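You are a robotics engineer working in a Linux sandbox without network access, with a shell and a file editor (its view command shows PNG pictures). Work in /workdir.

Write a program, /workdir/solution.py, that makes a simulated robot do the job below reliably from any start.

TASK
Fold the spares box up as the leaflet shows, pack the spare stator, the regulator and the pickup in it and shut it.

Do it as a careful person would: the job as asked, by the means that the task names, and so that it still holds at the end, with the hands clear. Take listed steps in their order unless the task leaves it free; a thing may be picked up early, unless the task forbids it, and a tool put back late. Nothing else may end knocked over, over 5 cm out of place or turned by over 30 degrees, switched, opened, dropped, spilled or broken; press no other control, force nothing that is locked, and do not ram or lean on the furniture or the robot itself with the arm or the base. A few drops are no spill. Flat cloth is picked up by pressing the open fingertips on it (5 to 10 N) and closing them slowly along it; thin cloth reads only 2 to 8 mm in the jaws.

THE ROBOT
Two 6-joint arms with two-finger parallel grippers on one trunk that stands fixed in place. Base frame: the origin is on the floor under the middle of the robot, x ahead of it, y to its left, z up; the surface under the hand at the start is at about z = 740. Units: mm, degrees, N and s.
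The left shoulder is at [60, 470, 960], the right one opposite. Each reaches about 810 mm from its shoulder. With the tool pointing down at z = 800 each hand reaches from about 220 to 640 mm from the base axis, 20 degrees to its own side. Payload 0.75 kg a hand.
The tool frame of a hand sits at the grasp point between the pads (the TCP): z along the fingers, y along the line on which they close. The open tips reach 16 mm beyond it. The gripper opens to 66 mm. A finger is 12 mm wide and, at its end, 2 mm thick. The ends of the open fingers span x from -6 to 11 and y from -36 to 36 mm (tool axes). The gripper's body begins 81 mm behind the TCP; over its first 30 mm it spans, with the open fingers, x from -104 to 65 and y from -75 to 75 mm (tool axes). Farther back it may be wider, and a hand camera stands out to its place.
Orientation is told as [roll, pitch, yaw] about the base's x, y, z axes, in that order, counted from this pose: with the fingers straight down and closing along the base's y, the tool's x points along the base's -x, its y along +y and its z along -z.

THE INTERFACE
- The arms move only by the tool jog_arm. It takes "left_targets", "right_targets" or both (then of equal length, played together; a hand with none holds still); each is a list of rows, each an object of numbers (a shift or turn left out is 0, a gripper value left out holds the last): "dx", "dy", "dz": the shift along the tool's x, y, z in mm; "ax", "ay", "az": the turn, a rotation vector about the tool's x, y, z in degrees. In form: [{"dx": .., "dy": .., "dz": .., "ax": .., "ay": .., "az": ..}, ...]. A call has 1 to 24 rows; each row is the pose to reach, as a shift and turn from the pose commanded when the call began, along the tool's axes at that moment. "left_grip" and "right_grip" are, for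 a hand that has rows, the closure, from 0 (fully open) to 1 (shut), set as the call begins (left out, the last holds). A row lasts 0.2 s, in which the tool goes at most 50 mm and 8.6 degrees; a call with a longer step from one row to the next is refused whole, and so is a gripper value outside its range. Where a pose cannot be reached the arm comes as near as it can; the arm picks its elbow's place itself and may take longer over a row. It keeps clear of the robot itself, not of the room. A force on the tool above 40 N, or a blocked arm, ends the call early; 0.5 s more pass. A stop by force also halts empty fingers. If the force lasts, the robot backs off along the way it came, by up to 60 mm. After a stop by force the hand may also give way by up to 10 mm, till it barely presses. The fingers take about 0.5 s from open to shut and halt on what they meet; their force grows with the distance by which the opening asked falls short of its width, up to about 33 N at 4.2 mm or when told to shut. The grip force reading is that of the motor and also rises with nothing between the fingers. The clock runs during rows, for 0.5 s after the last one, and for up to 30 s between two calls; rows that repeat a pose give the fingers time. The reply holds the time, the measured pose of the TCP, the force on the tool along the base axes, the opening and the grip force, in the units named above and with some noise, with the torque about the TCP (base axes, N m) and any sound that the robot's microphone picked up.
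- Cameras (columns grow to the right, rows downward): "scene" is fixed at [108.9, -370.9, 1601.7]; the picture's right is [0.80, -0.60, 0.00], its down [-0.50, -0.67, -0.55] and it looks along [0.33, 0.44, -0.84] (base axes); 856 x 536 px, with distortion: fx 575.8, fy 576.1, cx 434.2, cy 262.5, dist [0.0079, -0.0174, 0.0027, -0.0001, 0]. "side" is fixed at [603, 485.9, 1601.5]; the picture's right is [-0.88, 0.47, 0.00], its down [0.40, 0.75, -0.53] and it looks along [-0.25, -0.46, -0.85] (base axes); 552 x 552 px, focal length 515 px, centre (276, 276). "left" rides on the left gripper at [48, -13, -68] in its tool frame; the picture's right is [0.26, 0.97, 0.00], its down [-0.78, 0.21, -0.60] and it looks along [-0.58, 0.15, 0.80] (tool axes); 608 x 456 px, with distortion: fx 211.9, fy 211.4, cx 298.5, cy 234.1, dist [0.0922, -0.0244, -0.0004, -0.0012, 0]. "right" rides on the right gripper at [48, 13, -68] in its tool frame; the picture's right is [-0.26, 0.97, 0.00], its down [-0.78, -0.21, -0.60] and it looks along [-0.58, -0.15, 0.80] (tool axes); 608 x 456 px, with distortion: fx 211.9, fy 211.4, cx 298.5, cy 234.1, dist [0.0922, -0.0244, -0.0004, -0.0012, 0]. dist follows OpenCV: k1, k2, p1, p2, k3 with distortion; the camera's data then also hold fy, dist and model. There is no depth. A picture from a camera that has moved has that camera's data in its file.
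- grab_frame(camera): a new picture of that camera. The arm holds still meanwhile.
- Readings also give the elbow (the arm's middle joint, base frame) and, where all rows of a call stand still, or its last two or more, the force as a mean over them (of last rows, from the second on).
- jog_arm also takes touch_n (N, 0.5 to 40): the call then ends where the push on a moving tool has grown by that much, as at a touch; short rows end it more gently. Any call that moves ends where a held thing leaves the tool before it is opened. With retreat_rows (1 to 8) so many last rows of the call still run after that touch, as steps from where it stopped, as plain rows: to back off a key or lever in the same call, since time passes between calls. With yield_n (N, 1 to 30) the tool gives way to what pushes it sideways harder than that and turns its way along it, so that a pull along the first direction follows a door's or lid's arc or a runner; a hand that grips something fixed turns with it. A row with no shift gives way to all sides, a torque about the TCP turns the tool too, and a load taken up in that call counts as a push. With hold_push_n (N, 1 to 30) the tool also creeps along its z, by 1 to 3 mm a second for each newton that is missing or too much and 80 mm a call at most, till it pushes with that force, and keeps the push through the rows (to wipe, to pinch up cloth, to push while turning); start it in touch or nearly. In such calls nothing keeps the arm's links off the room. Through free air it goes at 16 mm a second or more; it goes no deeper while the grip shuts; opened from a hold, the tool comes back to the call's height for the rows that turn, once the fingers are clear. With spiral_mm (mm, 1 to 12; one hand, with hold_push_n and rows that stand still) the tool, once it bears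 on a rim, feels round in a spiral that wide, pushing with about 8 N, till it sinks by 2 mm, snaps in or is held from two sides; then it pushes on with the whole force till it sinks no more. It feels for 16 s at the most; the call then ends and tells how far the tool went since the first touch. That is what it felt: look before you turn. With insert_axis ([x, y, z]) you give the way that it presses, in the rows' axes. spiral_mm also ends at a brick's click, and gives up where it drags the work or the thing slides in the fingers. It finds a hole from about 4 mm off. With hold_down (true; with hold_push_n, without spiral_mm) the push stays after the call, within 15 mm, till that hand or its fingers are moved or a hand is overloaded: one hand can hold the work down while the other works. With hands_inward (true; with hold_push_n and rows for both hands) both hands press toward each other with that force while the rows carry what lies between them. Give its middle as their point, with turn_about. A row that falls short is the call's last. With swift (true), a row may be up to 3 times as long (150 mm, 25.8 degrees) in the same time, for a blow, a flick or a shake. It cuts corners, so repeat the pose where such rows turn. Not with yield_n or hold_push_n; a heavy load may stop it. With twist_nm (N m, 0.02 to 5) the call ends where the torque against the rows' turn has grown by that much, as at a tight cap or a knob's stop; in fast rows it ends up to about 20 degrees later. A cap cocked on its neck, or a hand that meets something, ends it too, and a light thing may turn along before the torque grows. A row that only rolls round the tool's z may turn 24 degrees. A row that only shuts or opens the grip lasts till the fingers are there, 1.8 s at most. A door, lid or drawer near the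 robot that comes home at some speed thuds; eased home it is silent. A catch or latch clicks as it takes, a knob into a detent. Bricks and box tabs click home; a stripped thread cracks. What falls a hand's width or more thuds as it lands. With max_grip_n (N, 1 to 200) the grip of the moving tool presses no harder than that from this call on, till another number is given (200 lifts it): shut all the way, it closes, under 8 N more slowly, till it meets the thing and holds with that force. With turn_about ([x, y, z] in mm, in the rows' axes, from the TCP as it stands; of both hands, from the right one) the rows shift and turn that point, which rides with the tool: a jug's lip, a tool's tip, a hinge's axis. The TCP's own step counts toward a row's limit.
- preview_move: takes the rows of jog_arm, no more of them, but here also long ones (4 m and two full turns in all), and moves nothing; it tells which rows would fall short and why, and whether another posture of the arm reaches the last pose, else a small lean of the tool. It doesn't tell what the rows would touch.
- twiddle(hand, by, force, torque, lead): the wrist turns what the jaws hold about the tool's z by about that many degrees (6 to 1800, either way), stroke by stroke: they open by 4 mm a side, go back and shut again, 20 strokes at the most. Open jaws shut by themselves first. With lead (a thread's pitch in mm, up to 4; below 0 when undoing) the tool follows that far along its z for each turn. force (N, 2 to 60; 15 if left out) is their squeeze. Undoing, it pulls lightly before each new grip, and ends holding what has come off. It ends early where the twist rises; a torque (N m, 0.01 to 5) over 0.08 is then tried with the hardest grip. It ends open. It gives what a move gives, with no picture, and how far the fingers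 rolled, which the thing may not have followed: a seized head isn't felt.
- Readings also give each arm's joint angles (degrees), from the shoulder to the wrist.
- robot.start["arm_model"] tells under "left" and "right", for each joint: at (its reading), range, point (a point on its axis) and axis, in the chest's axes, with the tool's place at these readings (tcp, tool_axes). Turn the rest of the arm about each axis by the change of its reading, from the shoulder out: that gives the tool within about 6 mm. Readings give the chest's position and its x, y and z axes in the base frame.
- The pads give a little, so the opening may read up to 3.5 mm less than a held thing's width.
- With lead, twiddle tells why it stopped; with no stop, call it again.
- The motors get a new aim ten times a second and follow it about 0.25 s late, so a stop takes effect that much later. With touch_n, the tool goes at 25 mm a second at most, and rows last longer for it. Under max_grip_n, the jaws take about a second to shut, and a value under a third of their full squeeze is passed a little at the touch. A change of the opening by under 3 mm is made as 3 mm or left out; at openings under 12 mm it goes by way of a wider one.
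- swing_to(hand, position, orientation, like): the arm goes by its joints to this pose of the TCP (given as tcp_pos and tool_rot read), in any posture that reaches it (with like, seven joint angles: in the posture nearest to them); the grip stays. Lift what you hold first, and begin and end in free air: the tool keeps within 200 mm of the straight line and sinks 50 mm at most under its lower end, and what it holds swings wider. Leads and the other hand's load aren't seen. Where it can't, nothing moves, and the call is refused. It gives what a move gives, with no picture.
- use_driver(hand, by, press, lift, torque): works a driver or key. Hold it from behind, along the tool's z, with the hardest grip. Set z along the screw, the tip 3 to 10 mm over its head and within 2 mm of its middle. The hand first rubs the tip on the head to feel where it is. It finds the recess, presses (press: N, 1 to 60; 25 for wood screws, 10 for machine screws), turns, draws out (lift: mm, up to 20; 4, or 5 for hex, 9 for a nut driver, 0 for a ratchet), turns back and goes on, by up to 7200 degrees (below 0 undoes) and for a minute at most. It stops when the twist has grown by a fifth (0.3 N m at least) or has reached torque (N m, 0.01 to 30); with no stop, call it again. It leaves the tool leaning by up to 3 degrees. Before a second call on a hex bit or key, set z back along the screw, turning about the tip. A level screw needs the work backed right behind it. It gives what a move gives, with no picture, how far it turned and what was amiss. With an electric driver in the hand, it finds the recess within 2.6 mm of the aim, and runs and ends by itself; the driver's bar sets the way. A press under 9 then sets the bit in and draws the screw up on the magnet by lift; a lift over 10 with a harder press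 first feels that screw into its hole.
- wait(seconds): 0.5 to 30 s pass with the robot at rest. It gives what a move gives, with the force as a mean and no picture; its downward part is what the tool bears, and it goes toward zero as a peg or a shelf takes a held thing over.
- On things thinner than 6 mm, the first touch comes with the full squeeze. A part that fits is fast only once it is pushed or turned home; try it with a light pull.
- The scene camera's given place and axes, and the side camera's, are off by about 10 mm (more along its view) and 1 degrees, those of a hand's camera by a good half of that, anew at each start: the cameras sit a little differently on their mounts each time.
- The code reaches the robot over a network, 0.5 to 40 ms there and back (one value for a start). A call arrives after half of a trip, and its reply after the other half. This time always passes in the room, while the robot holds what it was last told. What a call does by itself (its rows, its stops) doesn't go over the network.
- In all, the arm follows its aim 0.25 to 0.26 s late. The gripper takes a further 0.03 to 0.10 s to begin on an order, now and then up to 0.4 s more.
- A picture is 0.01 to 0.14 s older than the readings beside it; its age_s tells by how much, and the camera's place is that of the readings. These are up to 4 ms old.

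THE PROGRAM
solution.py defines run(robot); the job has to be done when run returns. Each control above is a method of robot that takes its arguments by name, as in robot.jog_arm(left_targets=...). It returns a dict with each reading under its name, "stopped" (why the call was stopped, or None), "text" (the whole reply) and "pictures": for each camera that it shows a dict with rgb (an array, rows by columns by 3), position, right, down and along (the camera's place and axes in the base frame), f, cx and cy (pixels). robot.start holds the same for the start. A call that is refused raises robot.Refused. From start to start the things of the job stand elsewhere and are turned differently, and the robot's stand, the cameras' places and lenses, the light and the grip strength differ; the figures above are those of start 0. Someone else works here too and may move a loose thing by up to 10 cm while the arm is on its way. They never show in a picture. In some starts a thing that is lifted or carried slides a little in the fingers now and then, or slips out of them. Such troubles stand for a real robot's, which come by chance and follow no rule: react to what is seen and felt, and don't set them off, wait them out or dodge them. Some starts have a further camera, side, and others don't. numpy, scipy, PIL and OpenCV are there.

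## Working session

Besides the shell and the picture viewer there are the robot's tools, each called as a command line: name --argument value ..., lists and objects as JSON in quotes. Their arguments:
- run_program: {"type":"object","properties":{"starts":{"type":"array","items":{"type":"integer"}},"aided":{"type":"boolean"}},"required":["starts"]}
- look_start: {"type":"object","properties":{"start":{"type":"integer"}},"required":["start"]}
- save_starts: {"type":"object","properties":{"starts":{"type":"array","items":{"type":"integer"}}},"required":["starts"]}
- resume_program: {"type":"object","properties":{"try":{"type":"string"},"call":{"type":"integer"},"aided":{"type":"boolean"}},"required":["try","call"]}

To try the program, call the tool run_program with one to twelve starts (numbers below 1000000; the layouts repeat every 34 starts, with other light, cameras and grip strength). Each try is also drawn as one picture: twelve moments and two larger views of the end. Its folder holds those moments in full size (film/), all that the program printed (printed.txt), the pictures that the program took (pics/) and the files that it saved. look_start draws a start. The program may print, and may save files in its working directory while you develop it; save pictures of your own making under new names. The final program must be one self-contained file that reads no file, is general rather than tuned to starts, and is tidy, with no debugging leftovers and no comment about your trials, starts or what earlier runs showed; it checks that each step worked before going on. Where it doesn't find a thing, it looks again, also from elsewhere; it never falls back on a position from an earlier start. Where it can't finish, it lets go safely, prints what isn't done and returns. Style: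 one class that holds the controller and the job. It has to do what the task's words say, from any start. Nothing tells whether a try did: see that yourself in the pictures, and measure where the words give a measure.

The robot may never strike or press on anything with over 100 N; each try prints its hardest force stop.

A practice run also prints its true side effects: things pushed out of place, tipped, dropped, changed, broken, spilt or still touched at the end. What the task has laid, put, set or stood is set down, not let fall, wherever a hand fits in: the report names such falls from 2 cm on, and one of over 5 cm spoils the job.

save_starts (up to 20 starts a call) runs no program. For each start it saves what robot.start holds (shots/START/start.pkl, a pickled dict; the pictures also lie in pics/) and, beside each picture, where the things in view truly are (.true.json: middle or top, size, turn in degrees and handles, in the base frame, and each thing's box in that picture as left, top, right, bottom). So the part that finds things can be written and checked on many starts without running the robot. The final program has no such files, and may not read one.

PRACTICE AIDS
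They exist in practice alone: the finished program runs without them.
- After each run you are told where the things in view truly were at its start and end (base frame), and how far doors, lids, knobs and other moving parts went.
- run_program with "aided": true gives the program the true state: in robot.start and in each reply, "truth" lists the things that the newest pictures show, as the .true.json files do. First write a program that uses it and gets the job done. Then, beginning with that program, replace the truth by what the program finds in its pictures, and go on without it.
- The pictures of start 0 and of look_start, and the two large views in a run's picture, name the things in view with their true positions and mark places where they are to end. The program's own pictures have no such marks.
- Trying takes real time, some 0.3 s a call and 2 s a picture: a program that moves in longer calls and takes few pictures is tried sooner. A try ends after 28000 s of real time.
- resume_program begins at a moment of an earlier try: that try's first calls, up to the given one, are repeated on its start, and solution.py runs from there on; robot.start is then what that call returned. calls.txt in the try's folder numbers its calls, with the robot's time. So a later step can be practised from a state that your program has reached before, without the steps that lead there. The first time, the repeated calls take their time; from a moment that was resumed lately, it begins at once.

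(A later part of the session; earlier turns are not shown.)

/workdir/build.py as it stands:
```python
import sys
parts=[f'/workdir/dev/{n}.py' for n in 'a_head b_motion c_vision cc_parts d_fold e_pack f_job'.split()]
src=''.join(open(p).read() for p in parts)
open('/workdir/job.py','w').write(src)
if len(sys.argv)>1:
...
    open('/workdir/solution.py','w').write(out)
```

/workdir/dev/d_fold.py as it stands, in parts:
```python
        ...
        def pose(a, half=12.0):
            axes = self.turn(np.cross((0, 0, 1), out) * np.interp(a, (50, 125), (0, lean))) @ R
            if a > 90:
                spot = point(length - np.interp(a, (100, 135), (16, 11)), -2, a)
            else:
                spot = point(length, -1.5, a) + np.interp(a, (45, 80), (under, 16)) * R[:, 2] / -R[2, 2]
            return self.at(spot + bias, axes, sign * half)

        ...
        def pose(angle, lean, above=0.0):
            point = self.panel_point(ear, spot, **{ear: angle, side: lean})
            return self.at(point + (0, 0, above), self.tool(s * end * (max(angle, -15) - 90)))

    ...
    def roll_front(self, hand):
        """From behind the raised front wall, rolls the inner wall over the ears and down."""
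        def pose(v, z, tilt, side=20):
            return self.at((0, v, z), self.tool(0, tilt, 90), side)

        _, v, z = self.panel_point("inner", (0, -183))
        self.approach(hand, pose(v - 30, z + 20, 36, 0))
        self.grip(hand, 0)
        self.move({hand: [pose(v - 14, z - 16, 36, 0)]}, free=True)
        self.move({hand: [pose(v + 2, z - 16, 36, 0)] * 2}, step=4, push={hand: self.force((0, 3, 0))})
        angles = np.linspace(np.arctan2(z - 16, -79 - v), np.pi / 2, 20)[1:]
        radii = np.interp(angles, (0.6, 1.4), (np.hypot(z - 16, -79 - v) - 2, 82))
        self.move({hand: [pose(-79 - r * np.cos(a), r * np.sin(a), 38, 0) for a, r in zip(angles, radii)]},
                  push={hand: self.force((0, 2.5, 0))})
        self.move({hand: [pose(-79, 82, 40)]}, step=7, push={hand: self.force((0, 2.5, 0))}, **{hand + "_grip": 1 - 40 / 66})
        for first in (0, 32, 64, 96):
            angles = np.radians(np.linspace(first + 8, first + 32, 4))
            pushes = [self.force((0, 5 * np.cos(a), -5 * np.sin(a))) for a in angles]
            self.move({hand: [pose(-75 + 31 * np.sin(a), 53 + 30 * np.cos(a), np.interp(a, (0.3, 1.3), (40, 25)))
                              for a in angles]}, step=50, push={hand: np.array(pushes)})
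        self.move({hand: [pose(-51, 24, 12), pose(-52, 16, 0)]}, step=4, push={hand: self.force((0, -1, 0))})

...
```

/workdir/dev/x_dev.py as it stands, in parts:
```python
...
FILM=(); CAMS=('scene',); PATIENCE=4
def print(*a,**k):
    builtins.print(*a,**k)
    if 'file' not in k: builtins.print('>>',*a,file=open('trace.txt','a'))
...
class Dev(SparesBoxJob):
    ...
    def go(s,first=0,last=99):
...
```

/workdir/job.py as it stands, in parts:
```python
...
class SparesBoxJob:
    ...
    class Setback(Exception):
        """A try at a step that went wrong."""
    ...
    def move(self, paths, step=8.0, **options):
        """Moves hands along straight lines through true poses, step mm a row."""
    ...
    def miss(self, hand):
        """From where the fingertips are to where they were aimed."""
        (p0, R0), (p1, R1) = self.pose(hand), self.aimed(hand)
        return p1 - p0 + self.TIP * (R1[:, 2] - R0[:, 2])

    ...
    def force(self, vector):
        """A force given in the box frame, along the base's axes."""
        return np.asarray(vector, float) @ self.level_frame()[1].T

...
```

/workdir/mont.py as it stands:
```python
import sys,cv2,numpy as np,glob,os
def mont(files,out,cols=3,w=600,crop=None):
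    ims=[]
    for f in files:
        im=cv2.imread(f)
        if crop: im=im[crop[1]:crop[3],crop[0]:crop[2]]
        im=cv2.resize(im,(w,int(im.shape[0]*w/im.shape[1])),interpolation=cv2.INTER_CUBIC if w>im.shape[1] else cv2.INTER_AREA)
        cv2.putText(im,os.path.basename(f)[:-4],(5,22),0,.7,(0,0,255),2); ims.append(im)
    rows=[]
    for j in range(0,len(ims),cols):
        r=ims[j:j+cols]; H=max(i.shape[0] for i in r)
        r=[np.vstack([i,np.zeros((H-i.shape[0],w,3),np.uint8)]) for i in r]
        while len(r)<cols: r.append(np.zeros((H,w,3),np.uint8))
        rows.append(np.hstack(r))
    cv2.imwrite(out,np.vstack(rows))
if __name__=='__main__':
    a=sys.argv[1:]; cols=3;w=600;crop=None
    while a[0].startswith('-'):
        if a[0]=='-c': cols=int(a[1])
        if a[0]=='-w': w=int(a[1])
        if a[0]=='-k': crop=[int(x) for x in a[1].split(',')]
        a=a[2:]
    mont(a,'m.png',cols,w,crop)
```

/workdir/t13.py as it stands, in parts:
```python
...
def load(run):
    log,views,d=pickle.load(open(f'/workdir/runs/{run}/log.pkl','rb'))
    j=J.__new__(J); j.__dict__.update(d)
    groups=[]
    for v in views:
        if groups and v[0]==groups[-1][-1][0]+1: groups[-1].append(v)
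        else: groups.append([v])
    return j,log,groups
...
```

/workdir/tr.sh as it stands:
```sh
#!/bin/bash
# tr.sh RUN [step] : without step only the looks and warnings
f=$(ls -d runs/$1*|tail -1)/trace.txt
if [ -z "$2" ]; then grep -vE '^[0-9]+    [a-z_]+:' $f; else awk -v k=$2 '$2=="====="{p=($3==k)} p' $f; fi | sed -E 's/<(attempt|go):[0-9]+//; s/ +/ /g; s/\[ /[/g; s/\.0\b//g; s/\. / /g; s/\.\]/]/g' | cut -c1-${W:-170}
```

View /workdir/runs/046_start5/film.png

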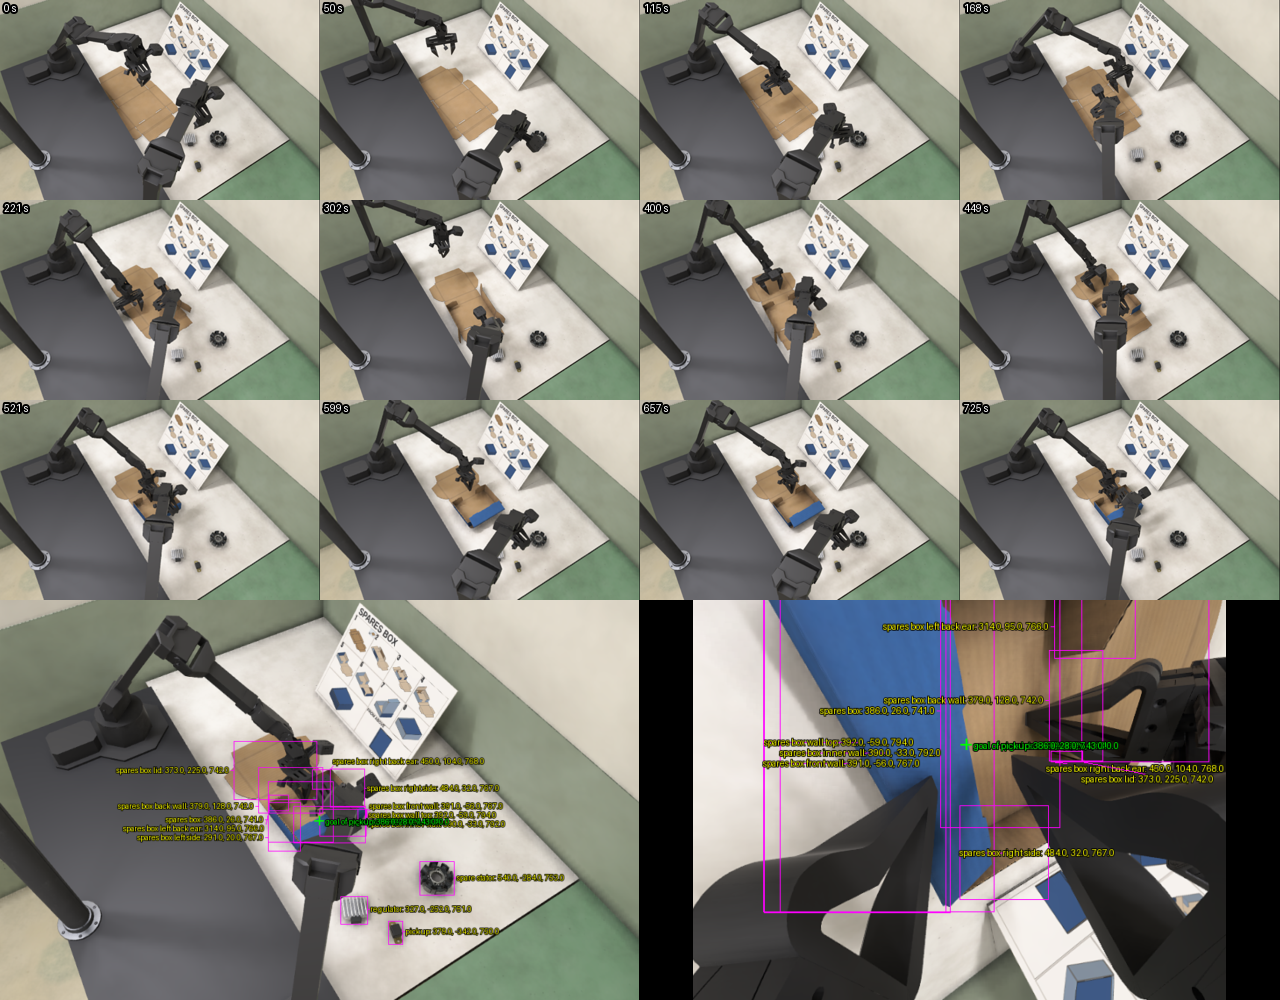

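```bash
cd /workdir; cat > rs.sh <<'E'
#!/bin/bash
# rs.sh RUN first last [FILM python] [extra python] : builds a resume program
d=$(ls -d runs/$1*|tail -1)
cat > dev/g1.py <<F
${4:-}
def run(robot):
    j=Dev(robot,'/workdir/$d/ck_$2.pkl')
    ${5:-pass}
    j.go($2,$3)
F
python3 build.py dev/g1.py; python3 -c "import solution,pickle;print('$d',pickle.load(open('$d/ck_$2.pkl','rb'))['n'])"
E
chmod +x rs.sh; ./rs.sh 046_start5 11 11 "FILM=('roll_front',); CAMS=('scene','left','right'); PATIENCE=0"; tail -3 runs/046_start5/calls.txt | cut -c1-200; grep -n "^321" runs/046_start5/calls.txt | cut -c1-200
```

```text
runs/046_start5 321
502 722.8 s jog_arm
503 724.2 s jog_arm
504 725.4 s jog_arm
321:321 449.0 s grab_frame
```

resume_program --try "046_start5" --call 321 --aided true

```text
start 5: the program ran to its end; ended at 526 s after 72 calls; force stops 1, the hardest at 40 N; side effects: kit box is still touched; kit box roll is still touched; kit box inner is still touched; picture: runs/047_start5/film.png
truly, at the start (base frame, mm): spares box middle [319.0, 71.0, 741.0], turned 8.0 degrees; spare stator middle [540.0, -284.0, 753.0], turned 108.0 degrees; spares box inside top [318.0, 73.0, 743.0], turned 8.0 degrees; regulator middle [420.0, -217.0, 751.0], turned -24.0 degrees; pickup middle [379.0, -342.0, 750.0], turned 74.0 degrees; spares box inner wall middle [340.0, -87.0, 741.0], turned to -0.0 degrees (shut 90.0, open 0.0); spares box front wall middle [332.0, -31.0, 741.0], turned to -0.0 degrees (shut 90.0, open 0.0); spares box wall top middle [336.0, -59.0, 741.0], turned to -0.0 degrees (shut 90.0, open 0.0); spares box left front ear middle [211.0, -47.0, 741.0], turned to -0.0 degrees (shut 90.0, open 0.0); spares box left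 side middle [198.0, 55.0, 741.0], turned to -0.0 degrees (shut 90.0, open 0.0); spares box back wall middle [305.0, 172.0, 741.0], turned to -0.0 degrees (shut 90.0, open 0.0); spares box right front ear middle [453.0, -15.0, 741.0], turned to -0.0 degrees (shut 90.0, open 0.0); spares box right side middle [440.0, 87.0, 741.0], turned to 0.0 degrees (shut 90.0, open 0.0); spares box left back ear middle [184.0, 156.0, 741.0], turned to 0.0 degrees (shut 90.0, open 0.0); spares box right back ear middle [426.0, 188.0, 741.0], turned to 0.0 degrees (shut 90.0, open 0.0); spares box lid middle [292.0, 268.0, 741.0], turned to 0.0 degrees (shut 90.0, open 0.0)
truly, at the end (base frame, mm): spares box middle [387.0, 29.0, 741.0], turned 5.0 degrees; spare stator middle [540.0, -284.0, 753.0], turned 108.0 degrees; spares box inside top [387.0, 31.0, 743.0], turned 5.0 degrees; regulator middle [327.0, -252.0, 751.0], turned -24.0 degrees; pickup middle [379.0, -342.0, 750.0], turned 74.0 degrees; spares box wall top middle [394.0, -43.0, 795.0], turned to 46.4 degrees (shut 90.0, open 0.0); spares box inner wall middle [391.0, -16.0, 792.0], turned to 53.6 degrees (shut 90.0, open 0.0); spares box front wall middle [394.0, -47.0, 767.0], turned to 91.2 degrees (shut 90.0, open 0.0); spares box back wall middle [377.0, 131.0, 742.0], turned to 0.2 degrees (shut 90.0, open 0.0); spares box right back ear middle [450.0, 109.0, 769.0], turned to 88.4 degrees (shut 90.0, open 0.0); spares box left back ear middle [309.0, 96.0, 770.0], turned to 88.7 degrees (shut 90.0, open 0.0); spares box right front ear middle [463.0, -31.0, 769.0], turned to 101.5 degrees (shut 90.0, open 0.0); spares box left front ear middle [323.0, -47.0, 770.0], turned to 96.2 degrees (shut 90.0, open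 0.0); spares box right side middle [485.0, 38.0, 767.0], turned to 85.6 degrees (shut 90.0, open 0.0); spares box left side middle [288.0, 20.0, 767.0], turned to 83.0 degrees (shut 90.0, open 0.0); spares box lid middle [368.0, 228.0, 742.0], turned to -0.3 degrees (shut 90.0, open 0.0)
truly, parts that move: spares box inner wall turns from 90 (shut) to 0 (open) degrees: -0 at the start, -0 to 67.3 on the way, 53.6 at the end; spares box front wall turns from 90 (shut) to 0 (open) degrees: -0 at the start, -2.7 to 92.9 on the way, 91.2 at the end; spares box wall top turns from 90 (shut) to 0 (open) degrees: -0 at the start, -0.6 to 55.9 on the way, 46.4 at the end; spares box left front ear turns from 90 (shut) to 0 (open) degrees: -0 at the start, -44.2 to 164 on the way, 96.2 at the end; spares box left side turns from 90 (shut) to 0 (open) degrees: -0 at the start, -0 to 151.6 on the way, 83 at the end; spares box back wall turns from 90 (shut) to 0 (open) degrees: -0 at the start, -2.8 to 0.7 on the way, 0.2 at the end; spares box right front ear turns from 90 (shut) to 0 (open) degrees: -0 at the start, -41.1 to 163.2 on the way, 101.5 at the end; spares box right side turns from 90 (shut) to 0 (open) degrees: 0 at the start, 0 to 150.8 on the way, 85.6 at the end
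Trying to roll the front wall over and lock it: stopped in row 3 (right hand): the force on the tool passed its limit at 40 N (the readings are from after the stop); the commanded pose is now the measured one.
GAVE UP 11 enough 393
```

```bash
cd /workdir; ./tr.sh 047 11 | grep -E 'roll_front| T '; ls runs/047_start5/pics/*_left.png | tail -8; python3 mont.py -c 3 -w 608 $(ls runs/047_start5/pics/*_left.png | tail -6)
```

```text
354 roll_front:1058<fold_front:1397 r tip [-0.8 -194.5 16.9] miss [0.8 2.3 0.3] F [-2 -1 2] w 0
357 T [381, 24, 741] 4 0 side-=80 side+=83 front ear-=86 front ear+=86 back ear-=89 back ear+=88 front=14 top=10
358 roll_front:1059<fold_front:1397 r tip [-2.7 -175.9 17 ] miss [2.7 -0.3 0.2] F [-5 -7 3] w 0
361 T [382, 24, 741] 4 0 
362 roll_front:1062<fold_front:1397 r tip [-3.3 -76.2 82.7] miss [3.3 -2.9 -0.7] F [-3 -4 2] w 0
365 T [382, 25, 741] 4 0 front ear-=88 front ear+=88 front=83 top=18 inner=6
366 roll_front:1064<fold_front:1397 r tip [-2.7 -89.5 70.6] miss [2.7 -4.9 -1.5] F [1 -1 2] w 39.8
369 T [382, 25, 741] 4 0 front=86 top=16
370 roll_front:1068<fold_front:1397 r tip [-5.3 -70 66.4] miss [5.3 -4.7 0.3] F [-3 -7 5] w 39.8
373 T [382, 25, 741] 4 0 front ear-=106 front ear+=114 front=93 top=29 inner=11
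374 roll_front:1068<fold_front:1397 r tip [-5 -61.5 55.8] miss [5 -3.4 1.1] F [-3 -4 8] w 40.3
377 T [382, 25, 741] 4 0 top=56 inner=13
378 roll_front:1068<fold_front:1397 r tip [-4.4 -60.8 48.9] miss [4.3 -1.5 -7.5] F [-7 -8 21] w 40.2
381 T [382, 25, 741] 4 0 front ear+=112 top=44 inner=45
382 roll_front:1068<fold_front:1397 r tip [-3.6 -61 46.4] miss [3.5 -7.8 -20.4] F [-12 -8 34] w 41.3
385 T [382, 25, 741] 4 0 side-=82 inner=49
386 roll_front:1070<fold_front:1397 r tip [0.1 -58.6 52.8] miss [-0.2 -13.4 -36.9] F [-14 -14 33] w 38.1
389 T [384, 26, 741] 4 0 inner=52
runs/047_start5/pics/401_left.png
runs/047_start5/pics/405_left.png
runs/047_start5/pics/409_left.png
runs/047_start5/pics/413_left.png
runs/047_start5/pics/417_left.png
runs/047_start5/pics/421_left.png
runs/047_start5/pics/425_left.png
runs/047_start5/pics/429_left.png
```

View /workdir/m.png

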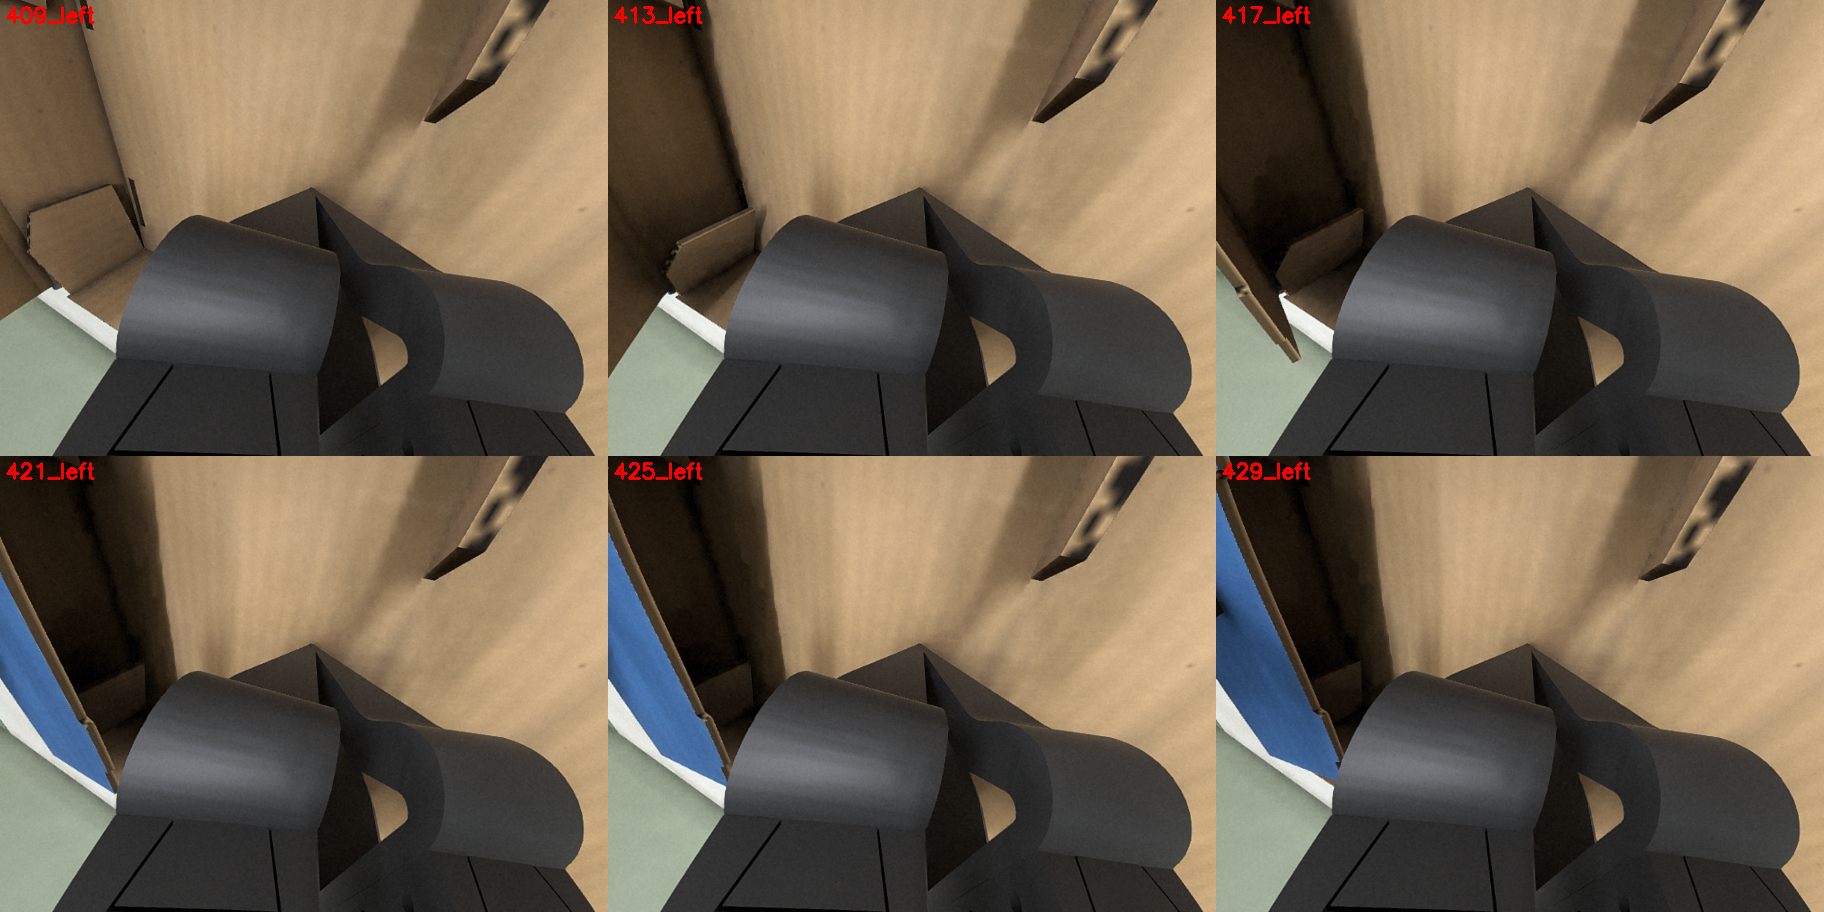

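```bash
cd /workdir; python3 - <<'E'
p='/workdir/dev/d_fold.py'; s=open(p).read()
a=s.index('        for first in (0, 32, 64, 96):'); b=s.index('        self.move({hand: [pose(-51, 24, 12)')
s=s[:a]+'''
        def arc(first, last, hinge, push):
            angles = np.radians(np.linspace(first, last, int(abs(last - first) / 8) + 1))
            self.move({hand: [pose(hinge + 31 * np.sin(a), 53 + 30 * np.cos(a), np.interp(a, (0.3, 1.3), (40, 25)))
                              for a in angles]}, step=50, push={hand: self.force(push)})

        # Pushed past upright, the wall levers the ears under the inner wall: it has to come back in time.
        arc(8, 40, -75, (0, 4, -1))
        for hinge in (-77, -80, -83, -75):
            arc(48, 72, hinge, (0, 0, -2))
            arc(80, 112, hinge, (0, 0, -3))
            if self.miss(hand)[2] > -5:
                break
            arc(96, 48, hinge - 2, (0, 0, 0))
        else:
            raise self.Setback("the inner wall doesn't pass the ears")
        arc(120, 128, -75, (0, -2, -4))
'''+s[b:]
open(p,'w').write(s)
E
./rs.sh 046_start5 11 11 "FILM=('roll_front','arc'); CAMS=('left',); PATIENCE=0"
```

```text
runs/046_start5 321
```

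resume_program --try "046_start5" --call 321 --aided true

```text
start 5: the program ran to its end; ended at 547 s after 75 calls; force stops 0; side effects: kit box is still touched; picture: runs/048_start5/film.png
truly, at the start (base frame, mm): spares box middle [319.0, 71.0, 741.0], turned 8.0 degrees; spare stator middle [540.0, -284.0, 753.0], turned 108.0 degrees; spares box inside top [318.0, 73.0, 743.0], turned 8.0 degrees; regulator middle [420.0, -217.0, 751.0], turned -24.0 degrees; pickup middle [379.0, -342.0, 750.0], turned 74.0 degrees; spares box inner wall middle [340.0, -87.0, 741.0], turned to -0.0 degrees (shut 90.0, open 0.0); spares box front wall middle [332.0, -31.0, 741.0], turned to -0.0 degrees (shut 90.0, open 0.0); spares box wall top middle [336.0, -59.0, 741.0], turned to -0.0 degrees (shut 90.0, open 0.0); spares box left front ear middle [211.0, -47.0, 741.0], turned to -0.0 degrees (shut 90.0, open 0.0); spares box left side middle [198.0, 55.0, 741.0], turned to -0.0 degrees (shut 90.0, open 0.0); spares box back wall middle [305.0, 172.0, 741.0], turned to -0.0 degrees (shut 90.0, open 0.0); spares box right front ear middle [453.0, -15.0, 741.0], turned to -0.0 degrees (shut 90.0, open 0.0); spares box right side middle [440.0, 87.0, 741.0], turned to 0.0 degrees (shut 90.0, open 0.0); spares box left back ear middle [184.0, 156.0, 741.0], turned to 0.0 degrees (shut 90.0, open 0.0); spares box right back ear middle [426.0, 188.0, 741.0], turned to 0.0 degrees (shut 90.0, open 0.0); spares box lid middle [292.0, 268.0, 741.0], turned to 0.0 degrees (shut 90.0, open 0.0)
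truly, at the end (base frame, mm): spares box middle [381.0, 25.0, 741.0], turned 3.0 degrees; spare stator middle [540.0, -284.0, 753.0], turned 108.0 degrees; spares box inside top [381.0, 26.0, 743.0], turned 3.0 degrees; regulator middle [327.0, -252.0, 751.0], turned -24.0 degrees; pickup middle [379.0, -342.0, 750.0], turned 74.0 degrees; spares box inner wall middle [386.0, -61.0, 798.0], turned to 71.2 degrees (shut 90.0, open 0.0); spares box back wall middle [375.0, 127.0, 742.0], turned to 0.2 degrees (shut 90.0, open 0.0); spares box wall top middle [387.0, -84.0, 785.0], turned to 33.9 degrees (shut 90.0, open 0.0); spares box right back ear middle [448.0, 103.0, 770.0], turned to 88.4 degrees (shut 90.0, open 0.0); spares box left back ear middle [305.0, 94.0, 771.0], turned to 88.6 degrees (shut 90.0, open 0.0); spares box front wall middle [386.0, -68.0, 762.0], turned to 51.8 degrees (shut 90.0, open 0.0); spares box right front ear middle [456.0, -47.0, 770.0], turned to 86.0 degrees (shut 90.0, open 0.0); spares box left front ear middle [314.0, -54.0, 771.0], turned to 86.5 degrees (shut 90.0, open 0.0); spares box right side middle [480.0, 30.0, 767.0], turned to 83.6 degrees (shut 90.0, open 0.0); spares box left side middle [281.0, 19.0, 767.0], turned to 80.5 degrees (shut 90.0, open 0.0); spares box lid middle [370.0, 224.0, 742.0], turned to -0.2 degrees (shut 90.0, open 0.0)
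truly, parts that move: spares box inner wall turns from 90 (shut) to 0 (open) degrees: -0 at the start, -0 to 121.8 on the way, 71.2 at the end; spares box front wall turns from 90 (shut) to 0 (open) degrees: -0 at the start, -0 to 93.3 on the way, 51.8 at the end; spares box wall top turns from 90 (shut) to 0 (open) degrees: -0 at the start, -0 to 60.5 on the way, 33.9 at the end; spares box left front ear turns from 90 (shut) to 0 (open) degrees: -0 at the start, -0 to 108.5 on the way, 86.5 at the end; spares box left side turns from 90 (shut) to 0 (open) degrees: -0 at the start, -0 to 88.1 on the way, 80.5 at the end; spares box back wall turns from 90 (shut) to 0 (open) degrees: -0 at the start, -1.4 to 0.5 on the way, 0.2 at the end; spares box right front ear turns from 90 (shut) to 0 (open) degrees: -0 at the start, -0 to 120.5 on the way, 86 at the end; spares box right side turns from 90 (shut) to 0 (open) degrees: 0 at the start, 0 to 88.1 on the way, 83.6 at the end
Trying to roll the front wall over and lock it: the tabs haven't clicked.
GAVE UP 11 enough 396
```

```bash
cd /workdir; ./tr.sh 048 11 | grep -E 'roll_front|lock_front| T |#|>>' | grep -v '!'
```

```text
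353 roll_front:1058<fold_front:1409 r tip [0.1 -192.4 18 ] miss [-0.1 0.4 -0.1] F [-2 -2 1] w 0
354 T [380, 25, 741] 4 0 side-=80 side+=83 front ear-=86 front ear+=86 back ear-=89 back ear+=88 front=12 top=13
355 roll_front:1059<fold_front:1409 r tip [-2.8 -175.8 17.6] miss [2.8 -0.2 0.3] F [-6 -8 4] w 0
356 T [380, 26, 741] 4 0 
357 roll_front:1062<fold_front:1409 r tip [-2 -76.1 82.8] miss [2 -2.9 -0.8] F [-2 -5 2] w 0
358 T [381, 26, 741] 4 0 front ear+=88 front=81 top=24 inner=6
359 roll_front:1064<fold_front:1409 r tip [-2.5 -88.9 69.8] miss [2.5 -5.5 -0.7] F [0 0 1] w 39.8
360 T [381, 26, 741] 4 0 front ear-=88 front=85 top=21
361 arc:1068<roll_front:1072 r tip [-2.8 -70.1 64.6] miss [2.8 -1.5 0.2] F [-2 -7 2] w 39.4
362 T [381, 26, 741] 4 0 front ear-=108 front ear+=120 front=93 top=33 inner=10
363 arc:1068<roll_front:1074 r tip [-2.1 -64.7 56.2] miss [2.1 -0.9 -2.6] F [-4 -5 8] w 40.3
364 T [381, 26, 741] 4 0 front ear-=106 front ear+=113 top=56 inner=12
365 arc:1068<roll_front:1075 r tip [-1.6 -62.9 48.3] miss [1.6 -3.5 -15 ] F [-9 -9 24] w 40.2
366 T [381, 26, 741] 4 0 front ear+=111 top=44 inner=44
367 arc:1068<roll_front:1078 r tip [-0.7 -73.5 62.2] miss [0.7 0.6 0.3] F [2 3 -0] w 40
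368 T [381, 26, 741] 4 0 front ear-=89 front ear+=89 front=86 top=35 inner=26
369 arc:1068<roll_front:1074 r tip [-0.4 -68 53.3] miss [0.3 -0.5 0.3] F [-4 -2 5] w 40.5
370 T [381, 26, 741] 4 0 front ear-=92 front ear+=91 top=47 inner=36
371 arc:1068<roll_front:1075 r tip [-0.7 -66.3 37.6] miss [0.6 -3.2 -4.3] F [-1 2 10] w 41
372 T [381, 26, 741] 4 0 side-=84 front ear-=94 front ear+=94 front=91 inner=68
373 arc:1068<roll_front:1081 r tip [0.8 -67.2 30.5] miss [-0.8 -1.6 -4.4] F [-1 2 14] w 41.4
374 T [381, 26, 741] 4 0 inner=83
375 roll_front:1082<fold_front:1409 r tip [2 -67.7 22.7] miss [-2.1 -4.2 -6.8] F [-3 -1 8] w 40.6
376 T [381, 26, 741] 4 0 side+=86 front ear-=89 front ear+=89 front=88 inner=99
378 lock_front:1090<fold_front:1410 r tip [1.6 -73.3 21.9] miss [-1.7 3.4 -3.9] F [1 1 4] w 9.4
379 lock_front:1090<fold_front:1410 r tip [1.9 -72.2 21.9] miss [-2 2.2 -3.9] F [3 3 2] w 12.6
380 lock_front:1090<fold_front:1410 r tip [1.7 -74.1 20.6] miss [-1.8 4.2 -2.6] F [-5 -6 8] w 8.3
381 lock_front:1090<fold_front:1410 r tip [1.8 -74.7 20 ] miss [-1.9 4.7 -2 ] F [-7 -9 7] w 8.8
382 lock_front:1090<fold_front:1410 r tip [1.8 -73.6 19.5] miss [-1.9 3.6 -1.5] F [3 5 -0] w 9.4
383 lock_front:1090<fold_front:1410 r tip [1.8 -74.6 18.4] miss [-1.9 4.6 -0.4] F [-6 -8 5] w 8.8
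384 lock_front:1090<fold_front:1410 r tip [1.9 -73.9 17.8] miss [-2 3.9 0.2] F [5 4 0] w 9.3
385 lock_front:1090<fold_front:1410 r tip [1.8 -74.6 17 ] miss [-1.9 4.7 1 ] F [-3 -6 2] w 8.8
386 lock_front:1090<fold_front:1410 r tip [2 -73.7 16.4] miss [-2.1 3.8 1.6] F [6 5 -2] w 9.4
387 lock_front:1090<fold_front:1410 r tip [1.3 -74.8 16 ] miss [-1.4 4.9 2 ] F [-3 -6 2] w 8.8
388 lock_front:1090<fold_front:1410 r tip [1.5 -72.3 16 ] miss [-1.6 2.3 2 ] F [5 5 -2] w 13.3
389 lock_front:1090<fold_front:1410 r tip [1.4 -75.3 15.5] miss [-1.5 5.3 2.6] F [-6 -11 2] w 9.1
390 lock_front:1090<fold_front:1410 r tip [1.5 -72.4 16 ] miss [-1.5 2.4 2 ] F [5 5 -2] w 13.3
391 lock_front:1090<fold_front:1410 r tip [1.3 -75.1 15.3] miss [-1.4 5.2 2.8] F [-5 -12 2] w 9.1
392 lock_front:1090<fold_front:1410 r tip [1.7 -72.1 16 ] miss [-1.8 2.1 2 ] F [6 8 -7] w 13.3
393 lock_front:1090<fold_front:1410 r tip [1.3 -75.6 14.7] miss [-1.3 5.7 3.4] F [-6 -10 1] w 9.3
394 lock_front:1091<fold_front:1410 r tip [1.2 -74.7 14.7] miss [-1.3 3.7 3.3] F [4 5 -2] w 8.3
>> Trying to roll the front wall over and lock it: the tabs haven't clicked.
>> GAVE UP 11 enough 396
```

```bash
cd /workdir; ls; ls dev; wc -l dev/*.py; cat build.py rs.sh tr.sh
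```

```text
blank.png
build.py
calfit.pkl
dev
job.py
leaf.png
m.png
m2.png
mont.py
old
pics
pr.sh
rs.sh
runs
sheet.py
sheet0.png
sheet12.png
sheet24.png
shots
solution.py
start0
t1.py
t10.py
t11.py
t12.py
t13.py
t14.py
t15.py
t16.py
t17.py
t18.py
t19.py
t2.py
t20.py
t21.py
t3.py
t4.py
t5.py
t6.py
t7.py
t8.py
t9.py
tr.sh
util.py
a_head.py
b_motion.py
c_vision.py
cc_parts.py
d_fold.py
e1.py
e10.py
e11.py
e12.py
e13.py
e14.py
e15.py
e16.py
e2.py
e3.py
e4.py
e5.py
e6.py
e7.py
e8.py
e9.py
e_pack.py
exp_cal.py
f_job.py
g0.py
g1.py
x_dev.py
   163 dev/a_head.py
   205 dev/b_motion.py
   326 dev/c_vision.py
   107 dev/cc_parts.py
   312 dev/d_fold.py
    23 dev/e1.py
    16 dev/e10.py
    17 dev/e11.py
    13 dev/e12.py
    20 dev/e13.py
    20 dev/e14.py
    24 dev/e15.py
     5 dev/e16.py
    26 dev/e2.py
    18 dev/e3.py
    16 dev/e4.py
    20 dev/e5.py
    24 dev/e6.py
    19 dev/e7.py
    13 dev/e8.py
    20 dev/e9.py
   205 dev/e_pack.py
    29 dev/exp_cal.py
   215 dev/f_job.py
     2 dev/g0.py
     5 dev/g1.py
   128 dev/x_dev.py
  1991 total
import sys
parts=[f'/workdir/dev/{n}.py' for n in 'a_head b_motion c_vision cc_parts d_fold e_pack f_job'.split()]
src=''.join(open(p).read() for p in parts)
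open('/workdir/job.py','w').write(src)
if len(sys.argv)>1:
    if sys.argv[1]=='final': out=src+'\n\ndef run(robot):\n    SparesBoxJob(robot).work()\n'
    else: out=src+'\n'+open('/workdir/dev/x_dev.py').read()+'\n'+open(sys.argv[1]).read()
    open('/workdir/solution.py','w').write(out)
#!/bin/bash
# rs.sh RUN first last [FILM python] [extra python] : builds a resume program
d=$(ls -d runs/$1*|tail -1)
cat > dev/g1.py <<F
${4:-}
def run(robot):
    j=Dev(robot,'/workdir/$d/ck_$2.pkl')
    ${5:-pass}
    j.go($2,$3)
F
python3 build.py dev/g1.py; python3 -c "import solution,pickle;print('$d',pickle.load(open('$d/ck_$2.pkl','rb'))['n'])"
#!/bin/bash
# tr.sh RUN [step] : without step only the looks and warnings
f=$(ls -d runs/$1*|tail -1)/trace.txt
if [ -z "$2" ]; then grep -vE '^[0-9]+    [a-z_]+:' $f; else awk -v k=$2 '$2=="====="{p=($3==k)} p' $f; fi | sed -E 's/<(attempt|go):[0-9]+//; s/ +/ /g; s/\[ /[/g; s/\.0\b//g; s/\. / /g; s/\.\]/]/g' | cut -c1-${W:-170}
```

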